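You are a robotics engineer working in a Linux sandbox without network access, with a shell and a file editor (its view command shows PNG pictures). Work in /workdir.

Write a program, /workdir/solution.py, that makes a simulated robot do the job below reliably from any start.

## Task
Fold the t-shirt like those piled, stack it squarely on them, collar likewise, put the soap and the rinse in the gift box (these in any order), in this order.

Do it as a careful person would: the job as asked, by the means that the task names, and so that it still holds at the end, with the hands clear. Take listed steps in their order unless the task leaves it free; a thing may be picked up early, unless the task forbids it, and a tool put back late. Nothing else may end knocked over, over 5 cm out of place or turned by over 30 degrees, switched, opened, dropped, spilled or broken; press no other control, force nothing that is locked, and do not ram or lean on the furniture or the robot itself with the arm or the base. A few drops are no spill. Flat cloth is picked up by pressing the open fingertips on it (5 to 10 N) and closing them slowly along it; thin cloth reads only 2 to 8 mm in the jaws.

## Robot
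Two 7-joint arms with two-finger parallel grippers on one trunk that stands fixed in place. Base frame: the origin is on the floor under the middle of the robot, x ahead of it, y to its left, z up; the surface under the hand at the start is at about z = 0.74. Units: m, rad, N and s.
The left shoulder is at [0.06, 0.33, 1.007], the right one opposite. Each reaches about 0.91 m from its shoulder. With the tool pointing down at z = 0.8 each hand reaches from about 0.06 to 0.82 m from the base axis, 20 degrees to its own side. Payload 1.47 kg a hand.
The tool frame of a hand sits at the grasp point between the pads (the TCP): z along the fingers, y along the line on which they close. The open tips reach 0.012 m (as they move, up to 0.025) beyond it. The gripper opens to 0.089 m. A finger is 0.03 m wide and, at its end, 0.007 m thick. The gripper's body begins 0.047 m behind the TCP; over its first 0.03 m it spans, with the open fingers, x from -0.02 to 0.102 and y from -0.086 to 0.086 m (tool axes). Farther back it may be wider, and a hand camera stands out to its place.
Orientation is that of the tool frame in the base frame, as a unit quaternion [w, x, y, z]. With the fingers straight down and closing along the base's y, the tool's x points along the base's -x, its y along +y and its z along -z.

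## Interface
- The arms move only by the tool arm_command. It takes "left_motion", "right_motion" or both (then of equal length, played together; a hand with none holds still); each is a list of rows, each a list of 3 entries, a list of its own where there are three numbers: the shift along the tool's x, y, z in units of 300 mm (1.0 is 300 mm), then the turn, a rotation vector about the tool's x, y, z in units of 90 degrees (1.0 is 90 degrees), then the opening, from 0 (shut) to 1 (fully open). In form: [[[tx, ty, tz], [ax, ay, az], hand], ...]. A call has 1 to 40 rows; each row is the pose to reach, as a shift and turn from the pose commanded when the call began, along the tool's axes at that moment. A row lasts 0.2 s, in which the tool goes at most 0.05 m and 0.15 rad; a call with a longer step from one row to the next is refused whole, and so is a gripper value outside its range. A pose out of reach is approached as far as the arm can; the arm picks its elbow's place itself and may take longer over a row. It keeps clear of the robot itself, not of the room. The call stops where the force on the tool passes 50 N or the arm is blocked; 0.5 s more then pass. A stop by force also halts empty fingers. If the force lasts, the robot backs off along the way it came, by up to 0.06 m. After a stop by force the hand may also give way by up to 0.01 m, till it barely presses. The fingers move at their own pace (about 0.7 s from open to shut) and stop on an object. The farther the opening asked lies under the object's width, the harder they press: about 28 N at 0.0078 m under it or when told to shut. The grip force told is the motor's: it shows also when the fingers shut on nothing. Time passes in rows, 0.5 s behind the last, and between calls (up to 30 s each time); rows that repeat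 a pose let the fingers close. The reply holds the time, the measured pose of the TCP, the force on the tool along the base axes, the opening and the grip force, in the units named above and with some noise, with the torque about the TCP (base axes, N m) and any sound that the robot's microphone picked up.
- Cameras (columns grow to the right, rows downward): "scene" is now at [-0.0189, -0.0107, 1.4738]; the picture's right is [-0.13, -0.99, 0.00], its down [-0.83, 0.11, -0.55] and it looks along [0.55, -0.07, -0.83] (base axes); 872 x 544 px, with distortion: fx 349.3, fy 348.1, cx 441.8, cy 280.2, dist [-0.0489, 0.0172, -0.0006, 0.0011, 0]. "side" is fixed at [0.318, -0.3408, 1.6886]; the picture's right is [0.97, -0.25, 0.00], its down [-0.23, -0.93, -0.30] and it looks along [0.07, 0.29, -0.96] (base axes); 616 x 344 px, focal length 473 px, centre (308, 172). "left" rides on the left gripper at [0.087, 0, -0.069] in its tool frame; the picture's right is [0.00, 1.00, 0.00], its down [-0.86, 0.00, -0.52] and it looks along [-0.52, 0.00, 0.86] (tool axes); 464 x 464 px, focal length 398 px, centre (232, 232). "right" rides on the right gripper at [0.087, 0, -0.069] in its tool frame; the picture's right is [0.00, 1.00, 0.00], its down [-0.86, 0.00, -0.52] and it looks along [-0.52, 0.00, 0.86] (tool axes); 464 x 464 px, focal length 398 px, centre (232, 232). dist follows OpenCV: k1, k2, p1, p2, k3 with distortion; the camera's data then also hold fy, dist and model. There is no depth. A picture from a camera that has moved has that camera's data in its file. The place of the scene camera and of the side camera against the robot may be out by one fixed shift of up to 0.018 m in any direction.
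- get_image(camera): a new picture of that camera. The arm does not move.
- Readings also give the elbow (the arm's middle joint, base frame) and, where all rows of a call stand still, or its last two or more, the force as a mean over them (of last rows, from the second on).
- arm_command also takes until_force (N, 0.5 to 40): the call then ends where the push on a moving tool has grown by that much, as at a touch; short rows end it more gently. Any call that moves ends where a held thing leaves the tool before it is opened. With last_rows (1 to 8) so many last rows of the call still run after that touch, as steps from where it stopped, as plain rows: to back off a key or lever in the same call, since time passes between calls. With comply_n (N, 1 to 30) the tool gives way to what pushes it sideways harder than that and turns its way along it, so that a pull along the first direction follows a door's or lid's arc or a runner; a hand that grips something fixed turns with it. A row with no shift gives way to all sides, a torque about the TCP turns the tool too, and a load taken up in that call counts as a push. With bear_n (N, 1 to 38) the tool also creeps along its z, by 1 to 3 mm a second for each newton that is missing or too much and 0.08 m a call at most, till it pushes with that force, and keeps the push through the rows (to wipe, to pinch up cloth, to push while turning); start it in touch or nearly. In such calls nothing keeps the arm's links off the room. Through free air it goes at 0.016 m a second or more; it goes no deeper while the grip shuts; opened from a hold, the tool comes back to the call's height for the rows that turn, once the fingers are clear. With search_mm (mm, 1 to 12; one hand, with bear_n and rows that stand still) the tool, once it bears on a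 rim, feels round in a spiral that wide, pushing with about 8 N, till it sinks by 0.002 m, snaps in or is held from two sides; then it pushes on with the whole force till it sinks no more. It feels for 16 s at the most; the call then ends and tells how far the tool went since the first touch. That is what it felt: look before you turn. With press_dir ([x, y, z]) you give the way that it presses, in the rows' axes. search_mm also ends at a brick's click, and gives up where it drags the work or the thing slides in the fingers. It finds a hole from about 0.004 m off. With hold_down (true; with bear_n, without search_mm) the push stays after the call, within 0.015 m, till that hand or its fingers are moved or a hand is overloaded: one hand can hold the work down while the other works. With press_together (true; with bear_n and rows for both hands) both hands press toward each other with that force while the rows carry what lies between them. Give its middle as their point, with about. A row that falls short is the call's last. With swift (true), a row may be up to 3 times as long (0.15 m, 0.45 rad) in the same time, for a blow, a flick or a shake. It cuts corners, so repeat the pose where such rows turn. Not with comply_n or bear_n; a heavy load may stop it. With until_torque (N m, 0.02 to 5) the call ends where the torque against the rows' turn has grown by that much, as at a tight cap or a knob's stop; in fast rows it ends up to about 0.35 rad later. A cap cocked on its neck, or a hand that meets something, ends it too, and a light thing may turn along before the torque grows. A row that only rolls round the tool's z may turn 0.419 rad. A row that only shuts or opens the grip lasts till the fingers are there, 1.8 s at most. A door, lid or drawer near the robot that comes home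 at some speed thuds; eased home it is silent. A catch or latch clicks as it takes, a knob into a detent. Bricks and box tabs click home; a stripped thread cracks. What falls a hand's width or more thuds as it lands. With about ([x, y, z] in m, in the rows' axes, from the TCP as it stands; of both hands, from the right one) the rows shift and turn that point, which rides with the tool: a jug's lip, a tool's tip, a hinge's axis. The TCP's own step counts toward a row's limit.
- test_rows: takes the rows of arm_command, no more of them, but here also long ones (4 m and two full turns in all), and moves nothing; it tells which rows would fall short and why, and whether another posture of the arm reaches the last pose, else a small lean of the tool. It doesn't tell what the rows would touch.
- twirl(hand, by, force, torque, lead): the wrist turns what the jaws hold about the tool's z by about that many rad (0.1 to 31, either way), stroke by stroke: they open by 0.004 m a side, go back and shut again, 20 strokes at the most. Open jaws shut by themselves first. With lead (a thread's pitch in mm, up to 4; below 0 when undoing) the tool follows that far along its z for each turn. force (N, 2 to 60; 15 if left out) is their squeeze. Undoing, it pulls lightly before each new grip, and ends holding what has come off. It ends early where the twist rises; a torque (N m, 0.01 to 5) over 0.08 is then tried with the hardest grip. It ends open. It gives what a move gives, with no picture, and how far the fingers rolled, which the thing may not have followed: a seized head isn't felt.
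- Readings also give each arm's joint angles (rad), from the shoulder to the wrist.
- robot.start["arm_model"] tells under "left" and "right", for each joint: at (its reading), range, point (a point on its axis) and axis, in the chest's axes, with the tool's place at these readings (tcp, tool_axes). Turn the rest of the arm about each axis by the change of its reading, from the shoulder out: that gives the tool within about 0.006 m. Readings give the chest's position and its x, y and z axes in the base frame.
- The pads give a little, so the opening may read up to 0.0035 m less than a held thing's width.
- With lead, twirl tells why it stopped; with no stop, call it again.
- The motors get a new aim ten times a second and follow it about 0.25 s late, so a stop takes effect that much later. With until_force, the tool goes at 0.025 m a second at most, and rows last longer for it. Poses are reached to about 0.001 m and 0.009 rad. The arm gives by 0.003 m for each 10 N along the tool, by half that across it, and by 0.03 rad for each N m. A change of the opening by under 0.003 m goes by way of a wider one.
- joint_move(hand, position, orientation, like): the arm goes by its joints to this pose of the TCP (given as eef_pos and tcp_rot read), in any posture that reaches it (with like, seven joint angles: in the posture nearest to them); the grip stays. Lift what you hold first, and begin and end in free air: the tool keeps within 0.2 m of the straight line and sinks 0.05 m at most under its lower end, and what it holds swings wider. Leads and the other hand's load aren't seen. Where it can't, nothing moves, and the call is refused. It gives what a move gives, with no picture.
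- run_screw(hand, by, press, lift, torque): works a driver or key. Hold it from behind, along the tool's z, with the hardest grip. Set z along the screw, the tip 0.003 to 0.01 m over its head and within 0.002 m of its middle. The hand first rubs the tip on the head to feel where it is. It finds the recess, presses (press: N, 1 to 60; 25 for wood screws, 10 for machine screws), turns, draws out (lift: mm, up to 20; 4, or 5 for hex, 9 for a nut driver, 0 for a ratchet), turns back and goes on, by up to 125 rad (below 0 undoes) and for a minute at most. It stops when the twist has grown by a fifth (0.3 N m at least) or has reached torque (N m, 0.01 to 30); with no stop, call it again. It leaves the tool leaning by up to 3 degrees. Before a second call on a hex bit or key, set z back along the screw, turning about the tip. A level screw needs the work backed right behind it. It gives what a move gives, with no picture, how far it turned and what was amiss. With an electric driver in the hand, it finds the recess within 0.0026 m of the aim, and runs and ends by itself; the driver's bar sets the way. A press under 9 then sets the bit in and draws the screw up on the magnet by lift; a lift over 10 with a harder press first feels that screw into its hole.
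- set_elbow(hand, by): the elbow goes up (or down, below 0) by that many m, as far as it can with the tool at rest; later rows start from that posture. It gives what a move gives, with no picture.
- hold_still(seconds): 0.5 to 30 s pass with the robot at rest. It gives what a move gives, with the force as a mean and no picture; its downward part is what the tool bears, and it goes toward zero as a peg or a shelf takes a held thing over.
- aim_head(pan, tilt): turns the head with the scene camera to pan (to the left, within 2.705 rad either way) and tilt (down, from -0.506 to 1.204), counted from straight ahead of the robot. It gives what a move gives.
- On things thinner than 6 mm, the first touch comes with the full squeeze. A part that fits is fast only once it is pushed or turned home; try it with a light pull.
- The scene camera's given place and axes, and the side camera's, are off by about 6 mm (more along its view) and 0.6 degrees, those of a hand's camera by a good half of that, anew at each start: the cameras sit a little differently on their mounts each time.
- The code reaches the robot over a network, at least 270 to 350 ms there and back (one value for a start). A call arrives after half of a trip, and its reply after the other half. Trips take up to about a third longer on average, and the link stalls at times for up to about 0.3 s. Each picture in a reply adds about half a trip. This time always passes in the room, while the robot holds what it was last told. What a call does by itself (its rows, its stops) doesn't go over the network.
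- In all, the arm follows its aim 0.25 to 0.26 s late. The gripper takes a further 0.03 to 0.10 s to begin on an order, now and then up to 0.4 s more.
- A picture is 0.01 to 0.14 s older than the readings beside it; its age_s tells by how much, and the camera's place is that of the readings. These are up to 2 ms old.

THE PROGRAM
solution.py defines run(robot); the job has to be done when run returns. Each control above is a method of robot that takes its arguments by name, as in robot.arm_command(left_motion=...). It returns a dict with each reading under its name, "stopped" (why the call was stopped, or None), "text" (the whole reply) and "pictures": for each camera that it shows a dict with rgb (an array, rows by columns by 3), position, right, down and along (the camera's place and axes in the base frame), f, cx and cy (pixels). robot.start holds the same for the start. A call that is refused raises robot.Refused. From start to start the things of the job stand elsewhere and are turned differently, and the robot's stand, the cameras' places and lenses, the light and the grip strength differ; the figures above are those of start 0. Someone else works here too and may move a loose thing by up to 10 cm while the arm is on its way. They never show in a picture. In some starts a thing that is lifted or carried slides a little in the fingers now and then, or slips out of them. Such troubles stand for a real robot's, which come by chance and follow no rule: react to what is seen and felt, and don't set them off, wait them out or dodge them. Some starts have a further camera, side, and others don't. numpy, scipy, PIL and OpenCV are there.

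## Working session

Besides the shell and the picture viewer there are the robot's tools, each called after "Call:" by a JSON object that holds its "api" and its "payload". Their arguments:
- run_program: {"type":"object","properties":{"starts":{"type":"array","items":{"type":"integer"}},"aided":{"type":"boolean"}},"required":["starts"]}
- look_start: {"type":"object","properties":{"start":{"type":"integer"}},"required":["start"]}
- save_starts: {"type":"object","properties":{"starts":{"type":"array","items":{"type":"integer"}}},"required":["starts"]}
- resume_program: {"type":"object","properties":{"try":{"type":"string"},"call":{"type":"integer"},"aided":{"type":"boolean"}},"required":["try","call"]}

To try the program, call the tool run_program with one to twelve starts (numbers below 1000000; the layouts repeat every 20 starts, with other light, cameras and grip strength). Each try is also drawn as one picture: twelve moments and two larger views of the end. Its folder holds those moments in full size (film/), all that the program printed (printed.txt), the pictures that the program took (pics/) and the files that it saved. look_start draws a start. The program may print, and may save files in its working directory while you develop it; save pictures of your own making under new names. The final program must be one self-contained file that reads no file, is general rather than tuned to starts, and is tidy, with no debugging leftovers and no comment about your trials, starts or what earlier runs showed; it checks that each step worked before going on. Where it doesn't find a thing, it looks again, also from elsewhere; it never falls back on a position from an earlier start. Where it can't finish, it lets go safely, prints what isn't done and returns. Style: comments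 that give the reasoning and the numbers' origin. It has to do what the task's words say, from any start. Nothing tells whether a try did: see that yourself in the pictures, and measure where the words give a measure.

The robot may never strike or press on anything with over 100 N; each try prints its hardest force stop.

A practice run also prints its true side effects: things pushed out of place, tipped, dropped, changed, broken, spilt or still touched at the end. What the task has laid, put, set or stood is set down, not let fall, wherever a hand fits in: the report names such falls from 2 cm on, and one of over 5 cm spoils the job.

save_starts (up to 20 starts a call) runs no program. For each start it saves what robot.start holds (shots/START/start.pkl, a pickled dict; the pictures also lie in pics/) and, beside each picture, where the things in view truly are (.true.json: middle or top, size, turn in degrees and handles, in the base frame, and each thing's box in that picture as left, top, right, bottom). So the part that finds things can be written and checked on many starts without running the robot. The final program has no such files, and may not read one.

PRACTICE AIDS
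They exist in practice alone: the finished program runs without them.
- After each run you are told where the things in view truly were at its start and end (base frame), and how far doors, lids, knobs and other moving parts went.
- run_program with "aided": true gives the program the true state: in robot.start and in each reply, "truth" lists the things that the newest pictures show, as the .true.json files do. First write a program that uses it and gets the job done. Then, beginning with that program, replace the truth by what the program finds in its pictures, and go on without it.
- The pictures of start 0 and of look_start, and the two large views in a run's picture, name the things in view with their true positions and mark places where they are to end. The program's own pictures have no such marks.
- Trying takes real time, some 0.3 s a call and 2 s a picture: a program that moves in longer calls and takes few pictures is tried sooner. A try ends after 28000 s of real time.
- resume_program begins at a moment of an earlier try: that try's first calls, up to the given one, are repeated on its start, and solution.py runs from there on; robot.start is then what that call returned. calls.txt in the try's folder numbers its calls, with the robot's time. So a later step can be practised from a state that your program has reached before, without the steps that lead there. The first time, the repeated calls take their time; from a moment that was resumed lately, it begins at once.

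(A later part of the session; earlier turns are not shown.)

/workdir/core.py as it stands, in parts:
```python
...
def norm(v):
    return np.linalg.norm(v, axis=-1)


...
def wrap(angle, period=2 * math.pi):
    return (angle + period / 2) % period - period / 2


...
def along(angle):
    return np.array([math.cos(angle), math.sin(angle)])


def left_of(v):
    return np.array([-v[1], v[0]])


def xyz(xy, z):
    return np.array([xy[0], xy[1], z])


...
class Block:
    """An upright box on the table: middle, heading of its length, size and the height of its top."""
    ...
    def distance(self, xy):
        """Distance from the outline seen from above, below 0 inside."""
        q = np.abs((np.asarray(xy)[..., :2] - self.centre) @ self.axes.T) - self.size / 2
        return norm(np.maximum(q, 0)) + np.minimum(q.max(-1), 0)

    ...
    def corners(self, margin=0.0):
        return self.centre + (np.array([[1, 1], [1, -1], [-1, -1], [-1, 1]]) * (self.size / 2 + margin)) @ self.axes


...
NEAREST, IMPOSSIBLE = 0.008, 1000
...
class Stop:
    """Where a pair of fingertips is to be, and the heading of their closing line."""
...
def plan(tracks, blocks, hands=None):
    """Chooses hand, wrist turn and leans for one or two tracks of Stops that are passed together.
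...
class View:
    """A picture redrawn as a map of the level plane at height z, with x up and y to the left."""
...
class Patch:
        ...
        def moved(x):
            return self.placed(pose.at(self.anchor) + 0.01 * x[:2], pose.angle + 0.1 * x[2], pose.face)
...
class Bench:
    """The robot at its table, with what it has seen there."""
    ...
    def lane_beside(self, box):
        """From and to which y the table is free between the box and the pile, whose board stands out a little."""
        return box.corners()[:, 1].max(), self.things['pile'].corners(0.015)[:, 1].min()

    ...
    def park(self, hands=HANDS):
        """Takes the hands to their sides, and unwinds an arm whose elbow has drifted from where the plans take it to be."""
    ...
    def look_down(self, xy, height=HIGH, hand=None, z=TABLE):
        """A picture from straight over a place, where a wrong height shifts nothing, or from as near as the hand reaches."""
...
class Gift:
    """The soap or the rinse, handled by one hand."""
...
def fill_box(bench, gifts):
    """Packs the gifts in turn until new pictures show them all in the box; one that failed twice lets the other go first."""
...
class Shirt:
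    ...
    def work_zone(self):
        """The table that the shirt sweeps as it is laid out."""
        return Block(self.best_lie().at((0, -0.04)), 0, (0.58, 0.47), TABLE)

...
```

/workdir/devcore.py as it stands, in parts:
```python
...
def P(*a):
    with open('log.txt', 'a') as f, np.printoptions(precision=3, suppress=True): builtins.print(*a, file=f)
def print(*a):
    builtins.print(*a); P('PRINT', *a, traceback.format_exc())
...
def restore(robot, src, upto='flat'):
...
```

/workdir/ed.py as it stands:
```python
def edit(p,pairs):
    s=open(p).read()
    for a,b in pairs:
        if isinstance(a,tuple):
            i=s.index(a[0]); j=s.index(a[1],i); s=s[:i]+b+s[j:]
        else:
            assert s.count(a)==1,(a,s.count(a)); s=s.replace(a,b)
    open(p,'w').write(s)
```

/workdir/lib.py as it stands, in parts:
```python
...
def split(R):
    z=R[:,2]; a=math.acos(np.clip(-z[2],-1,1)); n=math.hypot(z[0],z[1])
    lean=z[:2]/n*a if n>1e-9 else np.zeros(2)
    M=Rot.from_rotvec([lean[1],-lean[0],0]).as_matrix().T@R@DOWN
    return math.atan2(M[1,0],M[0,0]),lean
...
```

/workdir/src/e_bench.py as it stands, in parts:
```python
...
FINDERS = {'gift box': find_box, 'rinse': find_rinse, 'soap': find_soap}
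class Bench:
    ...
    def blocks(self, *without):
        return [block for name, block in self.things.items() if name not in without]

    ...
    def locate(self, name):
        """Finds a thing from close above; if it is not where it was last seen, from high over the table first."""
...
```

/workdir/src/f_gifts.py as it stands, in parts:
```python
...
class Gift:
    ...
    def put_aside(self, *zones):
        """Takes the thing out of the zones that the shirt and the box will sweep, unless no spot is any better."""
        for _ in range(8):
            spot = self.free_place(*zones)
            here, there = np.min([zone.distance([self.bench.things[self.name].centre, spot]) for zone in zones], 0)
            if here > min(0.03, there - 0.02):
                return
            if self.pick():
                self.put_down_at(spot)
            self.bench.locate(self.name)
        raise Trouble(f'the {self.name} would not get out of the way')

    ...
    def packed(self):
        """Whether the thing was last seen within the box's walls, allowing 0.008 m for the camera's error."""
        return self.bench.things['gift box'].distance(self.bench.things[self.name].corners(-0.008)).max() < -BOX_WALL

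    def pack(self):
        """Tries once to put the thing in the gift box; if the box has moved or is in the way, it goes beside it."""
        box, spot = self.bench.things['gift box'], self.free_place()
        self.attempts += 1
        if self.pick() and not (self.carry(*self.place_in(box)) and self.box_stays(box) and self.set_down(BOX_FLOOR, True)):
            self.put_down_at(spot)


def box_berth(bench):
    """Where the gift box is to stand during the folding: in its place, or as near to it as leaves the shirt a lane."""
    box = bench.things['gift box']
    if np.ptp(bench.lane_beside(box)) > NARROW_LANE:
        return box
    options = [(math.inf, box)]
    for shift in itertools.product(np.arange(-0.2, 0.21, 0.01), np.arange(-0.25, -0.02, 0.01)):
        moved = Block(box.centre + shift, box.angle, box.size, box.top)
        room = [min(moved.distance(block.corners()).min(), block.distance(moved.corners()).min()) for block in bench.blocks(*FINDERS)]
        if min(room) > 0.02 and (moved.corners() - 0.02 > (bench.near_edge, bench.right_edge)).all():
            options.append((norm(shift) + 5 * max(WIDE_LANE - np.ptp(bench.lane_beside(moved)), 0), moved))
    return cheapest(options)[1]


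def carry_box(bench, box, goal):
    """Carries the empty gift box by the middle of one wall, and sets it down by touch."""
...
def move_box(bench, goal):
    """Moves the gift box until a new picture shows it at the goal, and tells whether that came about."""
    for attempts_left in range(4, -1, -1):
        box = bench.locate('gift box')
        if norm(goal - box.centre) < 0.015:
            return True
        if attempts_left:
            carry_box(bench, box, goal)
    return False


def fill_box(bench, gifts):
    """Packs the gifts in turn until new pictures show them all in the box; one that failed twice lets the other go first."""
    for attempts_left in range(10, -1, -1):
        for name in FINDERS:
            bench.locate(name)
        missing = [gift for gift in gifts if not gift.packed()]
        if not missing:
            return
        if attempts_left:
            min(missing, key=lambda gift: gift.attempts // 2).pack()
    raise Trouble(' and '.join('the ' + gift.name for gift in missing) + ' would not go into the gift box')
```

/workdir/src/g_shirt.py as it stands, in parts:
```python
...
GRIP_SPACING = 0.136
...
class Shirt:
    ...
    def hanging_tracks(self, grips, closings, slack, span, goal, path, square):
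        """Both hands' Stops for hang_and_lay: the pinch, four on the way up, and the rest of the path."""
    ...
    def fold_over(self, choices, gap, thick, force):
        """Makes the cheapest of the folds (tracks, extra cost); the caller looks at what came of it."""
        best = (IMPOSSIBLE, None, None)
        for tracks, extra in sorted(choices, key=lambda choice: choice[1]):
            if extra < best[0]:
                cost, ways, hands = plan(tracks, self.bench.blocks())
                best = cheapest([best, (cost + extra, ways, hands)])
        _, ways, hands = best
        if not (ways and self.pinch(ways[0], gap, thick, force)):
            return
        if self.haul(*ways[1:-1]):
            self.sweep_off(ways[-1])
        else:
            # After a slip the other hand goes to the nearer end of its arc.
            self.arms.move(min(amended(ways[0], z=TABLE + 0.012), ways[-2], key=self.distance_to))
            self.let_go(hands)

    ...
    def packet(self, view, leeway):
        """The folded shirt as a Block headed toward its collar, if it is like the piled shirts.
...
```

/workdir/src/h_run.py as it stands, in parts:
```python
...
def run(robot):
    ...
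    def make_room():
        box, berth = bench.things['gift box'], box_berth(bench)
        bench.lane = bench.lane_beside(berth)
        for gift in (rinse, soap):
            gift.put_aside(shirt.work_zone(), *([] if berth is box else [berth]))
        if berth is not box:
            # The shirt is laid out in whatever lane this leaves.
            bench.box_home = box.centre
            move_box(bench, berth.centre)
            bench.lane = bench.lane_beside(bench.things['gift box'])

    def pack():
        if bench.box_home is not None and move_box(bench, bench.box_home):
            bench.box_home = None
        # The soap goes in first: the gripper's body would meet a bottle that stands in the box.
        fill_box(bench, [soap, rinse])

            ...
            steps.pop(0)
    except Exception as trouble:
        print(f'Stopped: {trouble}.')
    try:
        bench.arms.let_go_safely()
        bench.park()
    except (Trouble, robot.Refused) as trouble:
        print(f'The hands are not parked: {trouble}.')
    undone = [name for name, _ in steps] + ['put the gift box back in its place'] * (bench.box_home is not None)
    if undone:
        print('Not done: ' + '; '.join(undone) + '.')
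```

View /workdir/v/a.png

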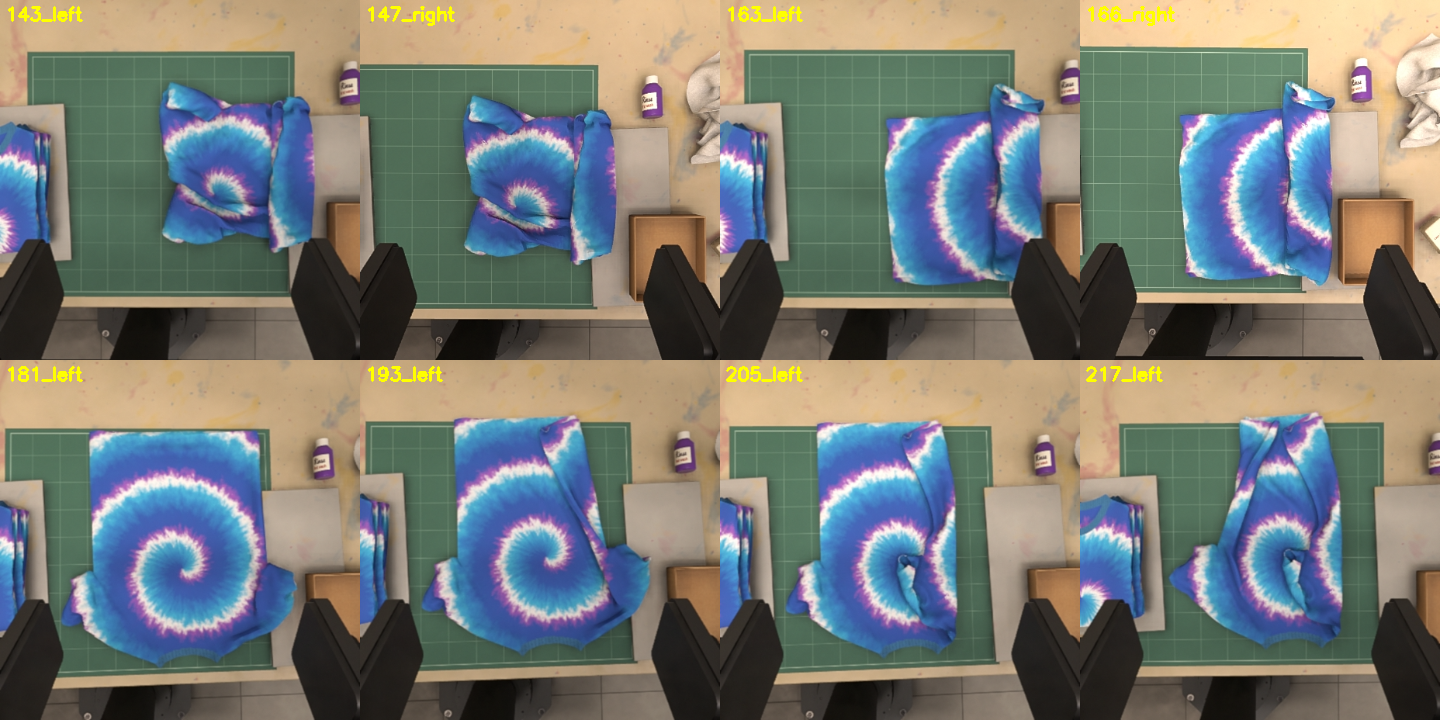

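```bash
cd /workdir; python - <<'E'
import glob,re,numpy as np
for f in sorted(glob.glob('runs/0[12]*_start*/log.txt')):
    last={};touched={}
    for l in open(f):
        m=re.match(r'picked (\w+) (\w+)',l)
        if m: touched[m[1]]=touched.get(m[1],'')+m[2][0]
        m=re.match(r'located (soap|rinse) Block\(\[([-0-9.]+), ([-0-9.]+)\]',l)
        if m:
            n=m[1];p=np.array([float(m[2]),float(m[3])])
            if n in last and 'T' not in touched.get(n,'') and np.linalg.norm(p-last[n])>0.02 and f>'runs/021': print(f.split('/')[1],n,(p-last[n]).round(3),touched.get(n,''))
            last[n]=p;touched[n]=''
E
grep -c "held thing left" runs/02[156]_*/log.txt | grep -v ':0'; cat src/e_bench.py
```

```text
021_start441 rinse [-0.184 -0.194] 
021_start441 soap [-0.2   -0.011] 
021_start441 rinse [0.036 0.137] 
021_start442 soap [-0.195 -0.282] 
021_start442 soap [-0.031  0.158] 
021_start442 rinse [-0.199  0.036] 
021_start443 soap [-0.208 -0.323] 
021_start443 soap [0.032 0.145] 
021_start443 rinse [-0.15   0.063] 
021_start444 soap [-0.09  -0.309] 
021_start444 soap [0.027 0.145] 
021_start444 rinse [-0.154  0.026] 
021_start447 rinse [-0.192 -0.239] 
021_start447 soap [-0.161  0.065] 
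021_start447 rinse [-0.036  0.128] 
021_start449 soap [-0.291  0.035] 
021_start449 rinse [-0.12  0.05] 
021_start450 rinse [-0.111 -0.181] 
021_start450 soap [-0.2   -0.335] 
021_start450 soap [0.079 0.172] 
021_start450 rinse [0.03  0.137] 
021_start451 soap [-0.056 -0.158] 
021_start451 soap [ 0.024 -0.087] 
021_start451 soap [0.067 0.384] 
021_start451 rinse [-0.262  0.165] 
021_start453 soap [-0.118 -0.117] 
021_start453 soap [-0.039  0.124] 
021_start453 rinse [-0.193  0.015] 
021_start454 rinse [-0.258 -0.284] 
021_start454 soap [-0.152 -0.231] 
021_start454 soap [0.001 0.309] 
021_start454 rinse [0.146 0.193] 
021_start454 soap [-0.001  0.025] 
021_start456 rinse [-0.174 -0.255] 
021_start456 soap [-0.159  0.051] 
021_start456 rinse [-0.037  0.142] 
021_start457 rinse [-0.13  -0.259] 
021_start457 soap [-0.119 -0.222] 
021_start457 soap [-0.162  0.217] 
021_start457 rinse [0.029 0.202] 
025_start460 rinse [-0.226 -0.253] 
025_start460 soap [-0.166  0.025] 
025_start460 rinse [-0.027  0.16 ] 
025_start462 soap [-0.052  0.002] 
025_start462 soap [-0.137 -0.295] 
025_start462 soap [0.025 0.172] 
025_start462 rinse [-0.272  0.047] 
025_start464 soap [-0.094 -0.353] 
025_start464 soap [-0.036  0.165] 
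025_start464 rinse [-0.082  0.027] 
025_start465 rinse [-0.108 -0.178] 
025_start465 soap [ 0.082 -0.008] 
025_start465 soap [-0.245 -0.297] 
025_start465 soap [-0.073  0.219] 
025_start465 rinse [-0.056  0.143] 
025_start466 rinse [-0.209 -0.194] 
025_start466 soap [-0.279 -0.007] 
025_start466 rinse [0.027 0.138] 
025_start468 soap [-0.226 -0.049] 
025_start468 rinse [-0.105  0.142] 
025_start470 rinse [-0.111 -0.182] 
025_start470 soap [-0.209 -0.315] 
025_start470 soap [0.153 0.147] 
025_start470 rinse [-0.042  0.136] 
025_start472 rinse [-0.011 -0.017] 
025_start472 soap [-0.104 -0.026] 
025_start472 rinse [-0.304 -0.018] 
025_start474 rinse [-0.257 -0.282] 
025_start474 soap [-0.16  -0.226] 
025_start474 soap [0.027 0.232] 
025_start474 rinse [0.151 0.223] 
025_start475 soap [-0.242 -0.204] 
025_start475 soap [0.019 0.13 ] 
025_start475 rinse [-0.322  0.059] 
025_start478 soap [-0.252 -0.182] 
025_start478 soap [-0.033  0.118] 
025_start478 rinse [-0.089  0.024] 
025_start479 rinse [-0.126 -0.258] 
025_start479 soap [-0.225 -0.016] 
025_start479 rinse [-0.036  0.158] 
026_start482 rinse [0.041 0.002] 
026_start491 soap [-0.08   0.018] F
026_start497 soap [ 0.068 -0.02 ] F
runs/021_start444/log.txt:1
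runs/025_start462/log.txt:1
runs/025_start472/log.txt:1
runs/026_start484/log.txt:1
runs/026_start496/log.txt:2
# ---------------------------------------------------------------- getting about and looking

# Out to the sides, the arms leave the head a free view. Far ahead, they are well stretched, so that the elbows stay
# over the table: with a hand close to its shoulder, the elbow may swing out into whatever stands beside the robot.
PARKED = {'left': [0.66, 0.42, 1.0], 'right': [0.66, -0.42, 1.0]}
# The hand camera's place in the tool frame and the angle between its view and the fingers, from the description.
CAMERA_IN_TOOL, CAMERA_SLANT = np.array([0.087, 0, -0.069]), 0.54
# Camera heights: from the first the spread shirt fits in the picture, from the second a pixel is under 1 mm.
HIGH, LOW = 0.58, 0.32
# High pictures over these places together cover all of the table that the arms reach.
LOOKOUTS = np.array([(0.5, -0.33), (0.55, 0), (0.5, 0.33), (0.65, -0.45), (0.4, -0.15), (0.65, 0.4)])
FINDERS = {'gift box': find_box, 'rinse': find_rinse, 'soap': find_soap}


class Bench:
    """The robot at its table, with what it has seen there."""

    def __init__(self, robot):
        self.robot, self.arms = robot, Arms(robot)
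        self.gains, self.things = {}, {}
        self.near_edge = self.right_edge = self.beside_box = self.board = None
        self.lane = self.box_home = None

    def blocks(self, *without):
        return [block for name, block in self.things.items() if name not in without]

    def lane_beside(self, box):
        """From and to which y the table is free between the box and the pile, whose board stands out a little."""
        return box.corners()[:, 1].max(), self.things['pile'].corners(0.015)[:, 1].min()

    # ---- getting about

    def routes(self, way):
        """Routes to the goals, the plainest first: up, across and down. One hand may fly higher, go first or turn apart."""
        hands = list(way)
        orders = [[hands]] + [[[a], [b]] for a, b in itertools.permutations(hands, 2)]
        for lift, turning, order, upper in itertools.product((0, 0.08, 0.16), ('with', 'before', 'after'), orders, hands):
            level = {hand: TABLE + HOVER + lift * (hand == upper) for hand in hands}

            def aloft(hand, point):
                # Rising toward the shoulder keeps a far hand within reach.
                return point + max(level[hand] - point[2], 0) * xyz(0.25 * unit(SHOULDER[hand][:2] - point[:2]), 1)

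            ups = {h: dict(p=aloft(h, self.arms.tip(h))) for h in hands if self.arms.tip(h)[2] < TABLE + HOVER - 0.01}
            downs = {h: dict(p=way[h]['p']) for h in hands if way[h]['p'][2] < level[h]}
            flight = {h: {**way[h], 'p': aloft(h, np.array(way[h]['p'], float))} for h in hands}
            turns = {h: dict(yaw=flight[h].pop('yaw')) for h in hands if turning != 'with'}
            groups = [hands] if lift == 0 else [[upper], [h for h in hands if h != upper]]
            legs = ([(ups, group) for group in groups] + [(turns, hands)] * (turning == 'before')
                    + [(flight, group) for group in order] + [(turns, hands)] * (turning == 'after')
                    + [(downs, group) for group in groups[::-1]])
            yield [{'step': 0.075 if goals is flight else 0.035, **{h: goals[h] for h in group if h in goals}}
                   for goals, group in legs if goals.keys() & set(group)]

    def travel(self, way):
        """A brisk move through free air by the first safe route, or else the safest; a call a leg, to cut no corner."""
        best = (math.inf, None)
        for route in self.routes(way):
            best = cheapest([best, (self.arms.hazard(route), route)])
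            if best[0] == 0:
                break
        return all(self.arms.move(leg, swift=True) for leg in best[1])

    def away(self, hands=HANDS):
        return [hand for hand in hands if norm(self.arms.tip(hand) - PARKED[hand]) > 0.02]

    def park(self, hands=HANDS):
        """Takes the hands to their sides, and unwinds an arm whose elbow has drifted from where the plans take it to be."""
        for _ in range(4):
            if self.away(hands):
                self.travel({h: dict(p=PARKED[h], yaw=math.pi, lean=(0, 0), gap=FULL_GAP) for h in self.away(hands)})
        if self.away(hands):
            raise Trouble('the arms cannot get clear')
        for hand in hands:
            if self.arms.upper_arm_roll(hand) > 0.5:
                self.arms.unwind(hand)

    def approach(self, way):
        """Travels to the way's goals; by way of the parking places if the arms could meet or an elbow is far out."""
        if len(set(self.away()) | set(way)) == 2 or any(self.arms.upper_arm_roll(hand) > 1 for hand in way):
            self.park()
        return self.travel(way)

    # ---- looking

    def picture(self, camera):
        """A new picture, with the white balance of the last one in which this camera saw the mat."""
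        cam = dict(self.robot.get_image(camera=camera)['pictures'][camera])
        for key in ('position', 'right', 'down', 'along'):
            cam[key] = np.array(cam[key], float)
        gain = white_balance(cam['rgb'])
        if gain is not None:
            self.gains[camera] = gain
        cam['gain'] = self.gains.get(camera, np.ones(3))
        return cam

    @staticmethod
    def hand_for(xy):
        return 'left' if xy[1] > 0.1 else 'right'

    def look_down(self, xy, height=HIGH, hand=None, z=TABLE):
        """A picture from straight over a place, where a wrong height shifts nothing, or from as near as the hand reaches."""
        hand = hand or self.hand_for(xy)
        toward = unit(SHOULDER[hand][:2] - xy)
        for back in np.arange(0, 0.5, 0.02):
            lean = np.array([CAMERA_SLANT, 0]) - toward * math.atan2(back, height)
            tip = xyz(xy + back * toward, z + height) + attitude(math.pi, lean) @ ([0, 0, TIP] - CAMERA_IN_TOOL)
            if arm_shape(hand, tip, math.pi, lean[None], FULL_GAP)[1][0] < MAX_STRETCH:
                break
        self.approach({hand: dict(p=tip, yaw=math.pi, lean=lean, gap=FULL_GAP)})
        return self.picture(hand)

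    def overview(self, z):
        """The whole table from the head, with all dyed cloth marked."""
        self.park()
        view = View(self.picture('scene'), (0.55, 0), 0.7, z, 0.004)
        if not view.dyed().any():
            raise Trouble('no t-shirt is to be seen')
        view.set_cloth(view.dyed())
        return view

    def locate(self, name):
        """Finds a thing from close above; if it is not where it was last seen, from high over the table first."""
        finder, thing = FINDERS[name], self.things.get(name)
        for lookout in [None] + ([thing.centre] if thing else []) + list(LOOKOUTS):
            if lookout is not None:
                thing = finder(self.look_down(lookout), lookout, 0.33)
            for _ in range(3):
                if thing is None:
                    break
                aim = thing.centre
                thing = finder(self.look_down(aim, LOW), aim, 0.16)
                if thing and norm(thing.centre - aim) < 0.02:
                    self.things[name] = thing
                    return thing
        raise Trouble(f'the {name} is not to be seen')

    @staticmethod
    def stock_pose(cam, centre, z):
        view = View(cam, centre, 0.26, z)
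        if not view.dyed().any():
            return Pose(centre, 0, FRONT, math.inf)
        view.set_cloth(view.dyed())
        return STOCK.find(view, (FRONT,))

    def locate_pile(self):
        """The top shirt's place and collar. Its height is where the lines of sight from two places 0.14 m apart meet."""
        z, aims = TABLE + 0.06, [self.things['pile'].centre] if 'pile' in self.things else []
        for aim in aims + [None] + list(LOOKOUTS[::-1]):
            if aim is None:
                aim = STOCK.find(self.overview(z), (FRONT,)).at(STOCK.anchor)
            cams = [self.look_down(aim + [0, side], 0.5, 'left' if aim[1] > -0.1 else 'right') for side in (0.07, -0.07)]
            poses = [self.stock_pose(cam, aim, z) for cam in cams]
            if max(pose.misfit for pose in poses) < 0.2:
                seen = np.array([xyz(pose.at(STOCK.anchor), z) for pose in poses])
                heights = np.arange(TABLE, TABLE + 0.16, 0.001)
                points = np.array([[slide(cam, point, h) for cam, point in zip(cams, seen)] for h in heights])
                centre = points[np.argmin(norm(points[:, 0] - points[:, 1]))].mean(0)
                # The Block is 0.005 m larger all round, for the shirts underneath and the bulge of the top one.
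                angle = heading(poses[0].ev + poses[1].ev) + STOCK_SKEW
                self.things['pile'] = Block(centre, angle, FOLDED + 0.01, centre[2] + 0.005)
                return self.things['pile']
        raise Trouble('the pile is not to be seen')

    def locate_near_edge(self):
        """The mat lies along the table's near edge, 0.02 m from it."""
        for aim in np.array([(0.45, 0), (0.4, -0.15), (0.4, 0.15)]):
            view = View(self.look_down(aim, hand='left'), aim)
            mat = opened(greenish(view.rgb), 2)
            if view.area(mat) > 0.02:
                return view.grid[mat, 0].min() - 0.02
        raise Trouble("the table's edge is not to be seen")

    def survey(self):
        self.robot.aim_head(pan=0, tilt=0.95)
        self.arms.move(each(HANDS, z=1.05, yaw=math.pi))
        self.locate_pile()
        self.near_edge = self.locate_near_edge()
        gifts_and_box = [self.locate(name) for name in FINDERS]
        # Beyond the box, on the side away from the shirt, is where things can be put out of the way.
        aim = self.things['gift box'].centre + [0.1, -0.14]
        view = self.beside_box = View(self.look_down(aim), aim)
        self.right_edge = right_edge(view)
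        self.board, rag = board_and_rag(view, (view.grid > (self.near_edge, self.right_edge)).all(-1), gifts_and_box)
        if rag:
            self.things['rag'] = rag
```

```bash
cd /workdir; cp -r src old/v15_src; python - <<'E'
import glob,re,math,numpy as np
from core import *
B=lambda c,a,s,t: Block(c,math.radians(a),s,t)
seen={}
for f in sorted(glob.glob('runs/02[156]_start*/log.txt')):
    n=int(f.split('start')[1].split('/')[0]); 
    b=Bench.__new__(Bench)
    for l in open(f):
        if l.startswith('survey'): b.near_edge=float(l.split()[1]); b.things=eval(l[l.index('{'):],dict(Block=B))
        if l.startswith('berth'): berth=eval(l[l.index('Block'):],dict(Block=B)); break
    b.lane=b.lane_beside(berth); b.arms=None
    s=Shirt(b); z=s.work_zone()
    zs=[z]+([berth] if norm(berth.centre-b.things['gift box'].centre)>0.01 else [])
    seen[n%20]=(n,[ (k,round(float(min(q.distance(b.things[k].centre) for q in zs)),3),'tall' if b.things[k].top>0.8 else '') for k in ('rinse','soap')],round(np.ptp(b.lane),3))
for k in sorted(seen): print(k,seen[k])
E
```

```text
0 (460, [('rinse', -0.053, ''), ('soap', 0.108, '')], np.float64(0.474))
1 (481, [('rinse', -0.009, 'tall'), ('soap', 0.058, '')], np.float64(0.445))
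2 (482, [('rinse', 0.039, 'tall'), ('soap', -0.101, '')], np.float64(0.47))
3 (443, [('rinse', 0.153, 'tall'), ('soap', -0.093, '')], np.float64(0.538))
4 (484, [('rinse', 0.064, 'tall'), ('soap', -0.136, '')], np.float64(0.423))
5 (465, [('rinse', 0.023, 'tall'), ('soap', 0.007, '')], np.float64(0.473))
6 (466, [('rinse', 0.017, 'tall'), ('soap', 0.092, '')], np.float64(0.486))
7 (487, [('rinse', -0.003, 'tall'), ('soap', 0.155, '')], np.float64(0.547))
8 (468, [('rinse', 0.196, ''), ('soap', 0.036, '')], np.float64(0.475))
9 (489, [('rinse', 0.058, 'tall'), ('soap', 0.045, '')], np.float64(0.467))
10 (470, [('rinse', 0.018, 'tall'), ('soap', -0.082, '')], np.float64(0.468))
11 (491, [('rinse', 0.119, 'tall'), ('soap', -0.008, '')], np.float64(0.464))
12 (472, [('rinse', 0.025, ''), ('soap', 0.06, '')], np.float64(0.491))
13 (493, [('rinse', 0.068, 'tall'), ('soap', 0.07, '')], np.float64(0.426))
14 (494, [('rinse', -0.153, 'tall'), ('soap', -0.027, '')], np.float64(0.465))
15 (495, [('rinse', 0.08, ''), ('soap', -0.027, '')], np.float64(0.446))
16 (496, [('rinse', -0.058, ''), ('soap', 0.102, '')], np.float64(0.485))
17 (497, [('rinse', -0.074, 'tall'), ('soap', 0.002, '')], np.float64(0.466))
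18 (498, [('rinse', 0.063, 'tall'), ('soap', -0.015, '')], np.float64(0.423))
19 (479, [('rinse', -0.068, 'tall'), ('soap', 0.039, '')], np.float64(0.467))
```

```bash
cd /workdir; grep -E "^(pile|stacked|packet|face)|stack " runs/026_start481/log.txt | sed -E 's/ e=[0-9.]+ E=[-0-9.,]+//g' | cut -c1-220; python - <<'E'
import cv2,numpy as np,glob
v=sorted(glob.glob('runs/026_start481/view*.png'))[-1]
a=cv2.imread(v); print(a.shape)
p=sorted(glob.glob('runs/026_start481/pics/*left.png'))
f=sorted(glob.glob('runs/026_start481/film/*.png'))[-1]
b=cv2.imread(f); print(b.shape)
ims=[cv2.resize(cv2.imread(x),(560,560)) for x in (p[1],p[-1])]
cv2.imwrite('v/a.png',np.hstack(ims+[cv2.resize(b[100:400,100:400],(560,560))]))
E
```

```text
pile Block([0.477, 0.4298],27.7,[0.232, 0.199],0.813)
packet Block([0.6545, 0.0314],1.7,[0.222, 0.2],0.758) Pose([0.5936, 0.0315],0.7,-1,misfit 0.083) stray 0.006796716396282598
face (array([-0.001,  0.061]), np.float64(0.017452635909391667)) accepted True
pile Block([0.4769, 0.4298],27.8,[0.232, 0.199],0.812)
c=0.04[  851s t=289.2] stack  l:[0.539, 0.532, 1.043] y=5.14 l=[0.0, 0.0] g=0.0056 F=[0.6, -1.2, -0.5] r:[0.595, 0.409, 1.043] y=2.00 l=[0.73, 1.01] g=0.0063 F=[-0.9, 1.3, -0.5]
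c=0.06[  896s t=293.0] stack  l:[0.377, 0.459, 0.836] y=5.14 l=[0.0, 0.0] g=0.0056 F=[1.1, -0.1, 0.5] r:[0.433, 0.335, 0.836] y=2.00 l=[-0.0, 0.3] g=0.0058 F=[0.1, 1.0, 0.8]
c=0.07[  913s t=294.8] stack STOP l:[0.375, 0.46, 0.831] y=5.13 l=[-0.01, 0.01] g=0.0056 F=[0.4, 0.6, 1.0] r:[0.432, 0.335, 0.827] y=1.99 l=[-0.01, 0.3] g=0.0058 F=[0.0, 0.2, 2.3]
c=0.06[  930s t=297.0] stack  l:[0.362, 0.452, 0.864] y=5.14 l=[0.0, 0.0] g=0.0297 F=[0.0, -0.5, 0.3] r:[0.418, 0.328, 0.864] y=2.00 l=[0.14, 0.26] g=0.0300 F=[0.1, 0.4, -0.1]
stacked Pose([0.412, 0.4043],20.4,-1,misfit 0.102) Block([0.4693, 0.4248],21.4,[0.222, 0.2],0.812) off [-0.009 -0.001] -6.335009777230161 stray 0.0068764042051381175 True
(361, 361, 3)
(400, 640, 3)
```

View /workdir/v/a.png

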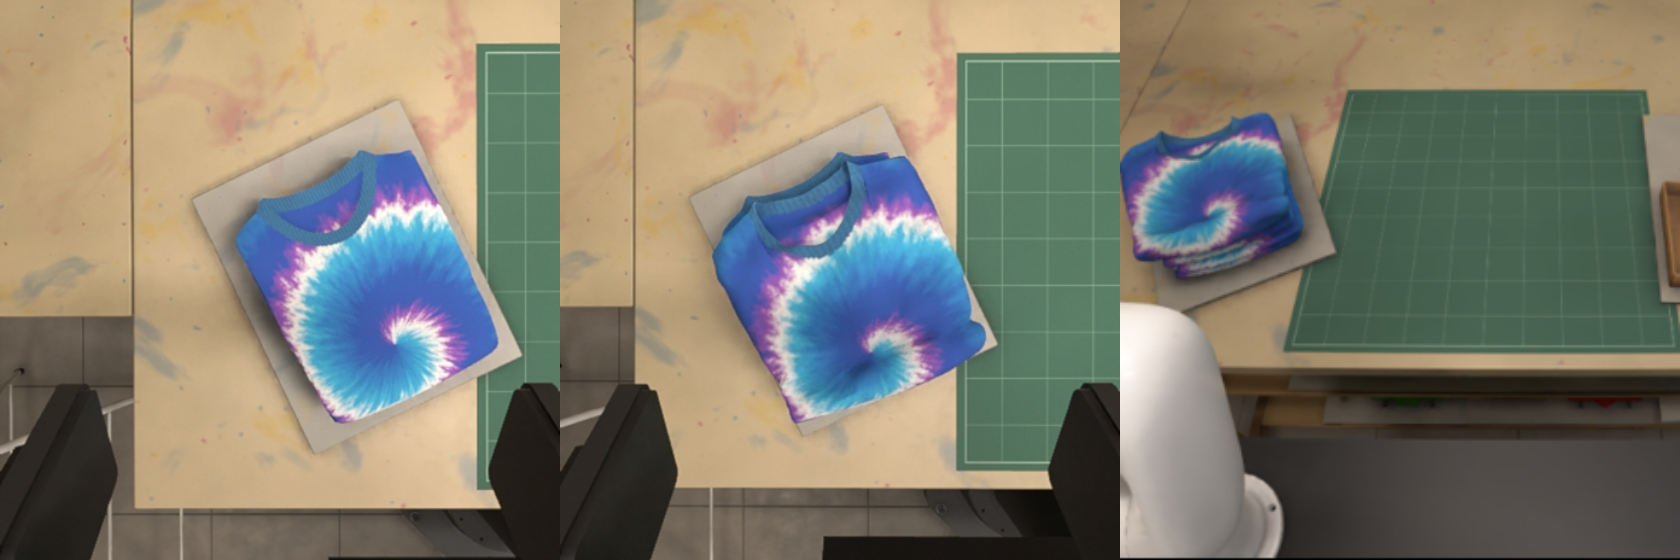

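```bash
cd /workdir; python - <<'E'
from ed import edit
edit('src/f_gifts.py',[
('''        """Takes the thing out of the zones that the shirt and the box will sweep, unless no spot is any better."""''',
 '''        """Takes the thing half a bottle's length clear of the zones that shirt and box sweep, unless no spot is better."""'''),
('if here > min(0.03, there - 0.02):','if here > min(0.045, there - 0.02):'),
('''    """Moves the gift box until a new picture shows it at the goal, and tells whether that came about."""
    for attempts_left in range(4, -1, -1):
        box = bench.locate('gift box')
        if norm(goal - box.centre) < 0.015:
            return True
        if attempts_left:
            carry_box(bench, box, goal)
    return False
''','''    """Moves the gift box until a new picture shows it at the goal, or four tries are spent."""
    box = bench.locate('gift box')
    for _ in range(4):
        if norm(goal - box.centre) < 0.015:
            return
        carry_box(bench, box, goal)
        box = bench.locate('gift box')
'''),
('''    for attempts_left in range(10, -1, -1):
        for name in FINDERS:
            bench.locate(name)
        missing = [gift for gift in gifts if not gift.packed()]
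        if not missing:
            return
        if attempts_left:
            min(missing, key=lambda gift: gift.attempts // 2).pack()
''','''    for attempts_left in range(14, -1, -1):
        for name in FINDERS:
            bench.locate(name)
        missing = [gift for gift in gifts if not gift.packed()]
        if not missing:
            return
        # The box goes back while it is empty, whether it made way for the shirt or a slipping gift has shoved it.
        if bench.box_astray() and missing == gifts and attempts_left > 7:
            for gift in gifts:
                gift.put_aside(bench.box_home)
            move_box(bench, bench.box_home.centre)
        elif attempts_left:
            min(missing, key=lambda gift: gift.attempts // 2).pack()
'''),
('''        room = [min(moved.distance(block.corners()).min(), block.distance(moved.corners()).min()) for block in bench.blocks(*FINDERS)]
''','''        room = [min(moved.distance(block.corners()).min(), block.distance(moved.corners()).min())
                for block in bench.blocks(*FINDERS)]
'''),
])
edit('src/e_bench.py',[
('''    # ---- getting about

    def routes''','''    def box_astray(self):
        """Whether the gift box was last seen out of its place: by the 0.05 m allowed, less the pictures' error."""
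        return self.box_home is not None and norm(self.things['gift box'].centre - self.box_home.centre) > 0.035

    # ---- getting about

    def routes'''),
('''        # Beyond the box, on the side away from the shirt, is where things can be put out of the way.
        aim = self.things['gift box'].centre + [0.1, -0.14]
''','''        self.box_home = self.things['gift box']
        # Beyond the box, on the side away from the shirt, is where things can be put out of the way.
        aim = self.box_home.centre + [0.1, -0.14]
'''),
])
edit('src/h_run.py',[
('''            bench.box_home = box.centre
''',''),
('''        if bench.box_home is not None and move_box(bench, bench.box_home):
            bench.box_home = None
''',''),
("* (bench.box_home is not None)","* int(bench.box_astray())"),
])
E
sh mk.sh; awk 'length>130{print FILENAME":"FNR": "$0}' src/[a-h]_*.py; cat src/exp.py; cat mk.sh
```

```text
src/g_shirt.py:164:                 cost, ways, hands = plan(self.hanging_tracks(grips, closings, slack, span, goal, path, square), self.bench.blocks())
src/g_shirt.py:236:             path = (((grip[:2] + start) / 2, 0.35), (start, 0.56), (start, 0.5), (end, max(0.52 - norm(end - start), 0.04)), (end, 0.015))
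src/g_shirt.py:353:         places = np.array([place for _, place in sorted((2 * inside + abs(shift) - 2 * side * u, (u - side * inside, best + shift))
src/g_shirt.py:453:         rise = [xyz(grip + along(packet.angle) * hang * d, base + 0.002 + hang * h) for d, h in ((0, 0), (0.08, 0.3), (0.35, 0.8))]
src/g_shirt.py:461:         tracks = [[Stop(point + xyz(side * GRIP_SPACING * left_of(along(a)), 0), a) for point, a in zip(rise + flight + fall, headings)]
src/g_shirt.py:473:         for (beyond, short, extra), skew in itertools.product(((0.03, 0, 0), (0, 0, 4), (0, 0.012, 9)), (0, -0.06, 0.06, -0.12, 0.12)):
src/g_shirt.py:512:                 if packet and max(norm(packet.centre - pile.centre) / 0.03, abs(wrap(packet.angle - pile.angle)) / 0.2) < lenience:
def run(robot):
    X.update(limit=3600)
    work(robot)
cd /workdir; python - <<E
import glob
open("core.py","w").write("\n\n".join(open(f).read() for f in sorted(glob.glob("src/[a-h]_*.py"))))
E
cat core.py src/dev.py > devcore.py; cat devcore.py src/exp.py > solution.py; python -m py_compile solution.py
```

```bash
cd /workdir; python - <<'E'
from ed import edit
edit('src/g_shirt.py',[
('''                cost, ways, hands = plan(self.hanging_tracks(grips, closings, slack, span, goal, path, square), self.bench.blocks())
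''','''                tracks = self.hanging_tracks(grips, closings, slack, span, goal, path, square)
                cost, ways, hands = plan(tracks, self.bench.blocks())
'''),
('''            path = (((grip[:2] + start) / 2, 0.35), (start, 0.56), (start, 0.5), (end, max(0.52 - norm(end - start), 0.04)), (end, 0.015))
''','''            path = (((grip[:2] + start) / 2, 0.35), (start, 0.56), (start, 0.5),
                    (end, max(0.52 - norm(end - start), 0.04)), (end, 0.015))
'''),
('''        places = np.array([place for _, place in sorted((2 * inside + abs(shift) - 2 * side * u, (u - side * inside, best + shift))
                                                        for u, shift in rims for inside in np.arange(0, 0.08, 0.005))])
''','''        ranked = sorted((2 * inside + abs(shift) - 2 * side * u, (u - side * inside, best + shift))
                        for u, shift in rims for inside in np.arange(0, 0.08, 0.005))
        places = np.array([place for _, place in ranked])
'''),
('''        rise = [xyz(grip + along(packet.angle) * hang * d, base + 0.002 + hang * h) for d, h in ((0, 0), (0.08, 0.3), (0.35, 0.8))]
''','''        rise = [xyz(grip + along(packet.angle) * hang * d, base + 0.002 + hang * h)
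                for d, h in ((0, 0), (0.08, 0.3), (0.35, 0.8))]
'''),
('''        tracks = [[Stop(point + xyz(side * GRIP_SPACING * left_of(along(a)), 0), a) for point, a in zip(rise + flight + fall, headings)]
                  for side in (0.5, -0.5)]
''','''        tracks = [[Stop(point + xyz(side * GRIP_SPACING * left_of(along(a)), 0), a)
                   for point, a in zip(rise + flight + fall, headings)] for side in (0.5, -0.5)]
'''),
('''        best = (IMPOSSIBLE, None, None)
        for (beyond, short, extra), skew in itertools.product(((0.03, 0, 0), (0, 0, 4), (0, 0.012, 9)), (0, -0.06, 0.06, -0.12, 0.12)):
''','''        best, landings = (IMPOSSIBLE, None, None), ((0.03, 0, 0), (0, 0, 4), (0, 0.012, 9))
        for (beyond, short, extra), skew in itertools.product(landings, (0, -0.06, 0.06, -0.12, 0.12)):
'''),
('''                if packet and max(norm(packet.centre - pile.centre) / 0.03, abs(wrap(packet.angle - pile.angle)) / 0.2) < lenience:
''','''                if (packet and norm(packet.centre - pile.centre) < 0.03 * lenience
                        and abs(wrap(packet.angle - pile.angle)) < 0.2 * lenience):
'''),
])
E
cat > src/exp.py <<'E'
def run(robot):
    b, s = restore(robot, '026', 'picked soap')
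    b.box_home = Block((0.5233, -0.34), math.radians(1.4), (0.146, 0.121), 0.784)
    aim = b.box_home.centre + [0.1, -0.14]
    b.beside_box = View(b.look_down(aim), aim)
    fill_box(b, [Gift(b, 'soap'), Gift(b, 'rinse')])
    b.park(); P('astray', b.box_astray())
E
sh mk.sh; grep -n -E " 44[0-9]\.[0-9] s" runs/026_start496/calls.txt
```

```text
185:185 440.3 s arm_command
186:186 442.5 s arm_command
187:187 443.5 s arm_command
188:188 443.8 s get_image
189:189 445.0 s arm_command
190:190 445.4 s get_image
191:191 447.9 s arm_command
192:192 448.2 s get_image
```

Call:
{"api": "resume_program", "payload": {"try": "026_start496", "call": 186, "aided": true}}

```text
start 496: the program ran to its end; ended at 585 s after 80 calls; force stops 0; side effects: none; picture: runs/027_start496/film.png
truly, at the start (base frame, m): tie-dyed t-shirt middle [0.611, -0.016, 0.772], its own corners (two of the hem, then the upper outer ends) [[0.532, -0.02, 0.741], [0.604, -0.012, 0.741], [0.66, -0.114, 0.741], [0.556, 0.061, 0.741]], the middle of its top edge [0.695, -0.038, 0.745], 20% lying open; soap middle [0.711, -0.371, 0.761], turned 47.0 degrees; gift box top [0.519, -0.339, 0.753], turned -89.0 degrees; rinse middle [0.698, -0.204, 0.758], turned -178.0 degrees; gift box middle [0.519, -0.339, 0.766], turned -89.0 degrees; gift board middle [0.589, -0.337, 0.744], turned -89.0 degrees; bandana middle [0.736, -0.51, 0.765], its own corners [[0.715, -0.53, 0.741], [0.642, -0.457, 0.747], [0.722, -0.559, 0.765], [0.859, -0.516, 0.741]], 17% lying open
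truly, at the end (base frame, m): tie-dyed t-shirt middle [0.552, 0.359, 0.824], its own corners (two of the hem, then the upper outer ends) [[0.611, 0.438, 0.823], [0.59, 0.379, 0.83], [0.56, 0.341, 0.829], [0.546, 0.378, 0.816]], the middle of its top edge [0.672, 0.387, 0.802], 31% lying open; soap middle [0.55, -0.358, 0.765], turned 90.0 degrees; gift box top [0.52, -0.343, 0.753], turned -90.0 degrees; rinse middle [0.488, -0.339, 0.771], turned 0.0 degrees; folded stock shirt middle [0.551, 0.356, 0.801], turned -73.0 degrees; folded stock shirt middle [0.552, 0.35, 0.78], turned -71.0 degrees; bandana middle [0.736, -0.51, 0.765], its own corners [[0.715, -0.53, 0.741], [0.642, -0.457, 0.747], [0.722, -0.559, 0.765], [0.859, -0.516, 0.741]], 17% lying open; folded stock shirt middle [0.561, 0.361, 0.759], turned -74.0 degrees; gift board middle [0.589, -0.337, 0.744], turned -89.0 degrees; market board middle [0.556, 0.357, 0.744], turned -73.0 degrees; gift box middle [0.52, -0.343, 0.766], turned -90.0 degrees
```

```bash
cd /workdir; grep -E "^(located|picked|box|astray|PRINT)|>" runs/027_start496/log.txt | cut -c1-130
```

```text
located gift box Block([0.4755, -0.3341],180.0,[0.148, 0.122],0.784)
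located rinse Block([0.531, -0.4754],90.0,[0.088, 0.036],0.785)
located soap Block([0.584, -0.356],175.3,[0.062, 0.04],0.770)
   > stopped in row 13 (right hand): the force on the tool changed by as much as was asked; the commanded pose now lies on the row
picked soap True
   > stopped in row 20 (right hand): the force on the tool changed by as much as was asked; the commanded pose now lies on the row
located soap Block([0.4063, -0.463],178.8,[0.062, 0.04],0.770)
located gift box Block([0.4735, -0.3351],0.0,[0.144, 0.122],0.784)
   > stopped in row 11 (right hand): the force on the tool changed by as much as was asked; the commanded pose now lies on the row
located gift box Block([0.5235, -0.3431],180.0,[0.144, 0.12],0.784)
located gift box Block([0.5235, -0.3431],180.0,[0.144, 0.12],0.784)
located rinse Block([0.5316, -0.4755],92.1,[0.088, 0.036],0.785)
located soap Block([0.4063, -0.463],178.8,[0.062, 0.04],0.770)
   > stopped in row 19 (right hand): the force on the tool changed by as much as was asked; the commanded pose now lies on the row
picked soap True
box stays True
   > stopped in row 17 (right hand): the force on the tool changed by as much as was asked; the commanded pose now lies on the row
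located gift box Block([0.5235, -0.3431],180.0,[0.144, 0.12],0.784)
located rinse Block([0.5313, -0.475],92.1,[0.088, 0.036],0.785)
located soap Block([0.5525, -0.3581],0.0,[0.062, 0.04],0.770)
   > stopped in row 21 (right hand): the force on the tool changed by as much as was asked; the commanded pose now lies on the row
picked rinse True
box stays True
   > stopped in row 10 (right hand): the force on the tool changed by as much as was asked; the commanded pose now lies on the row
located gift box Block([0.5235, -0.3431],180.0,[0.144, 0.12],0.784)
located rinse Block([0.4915, -0.3326],90.0,[0.088, 0.036],0.785)
located soap Block([0.5535, -0.3591],0.0,[0.062, 0.04],0.770)
astray False
```

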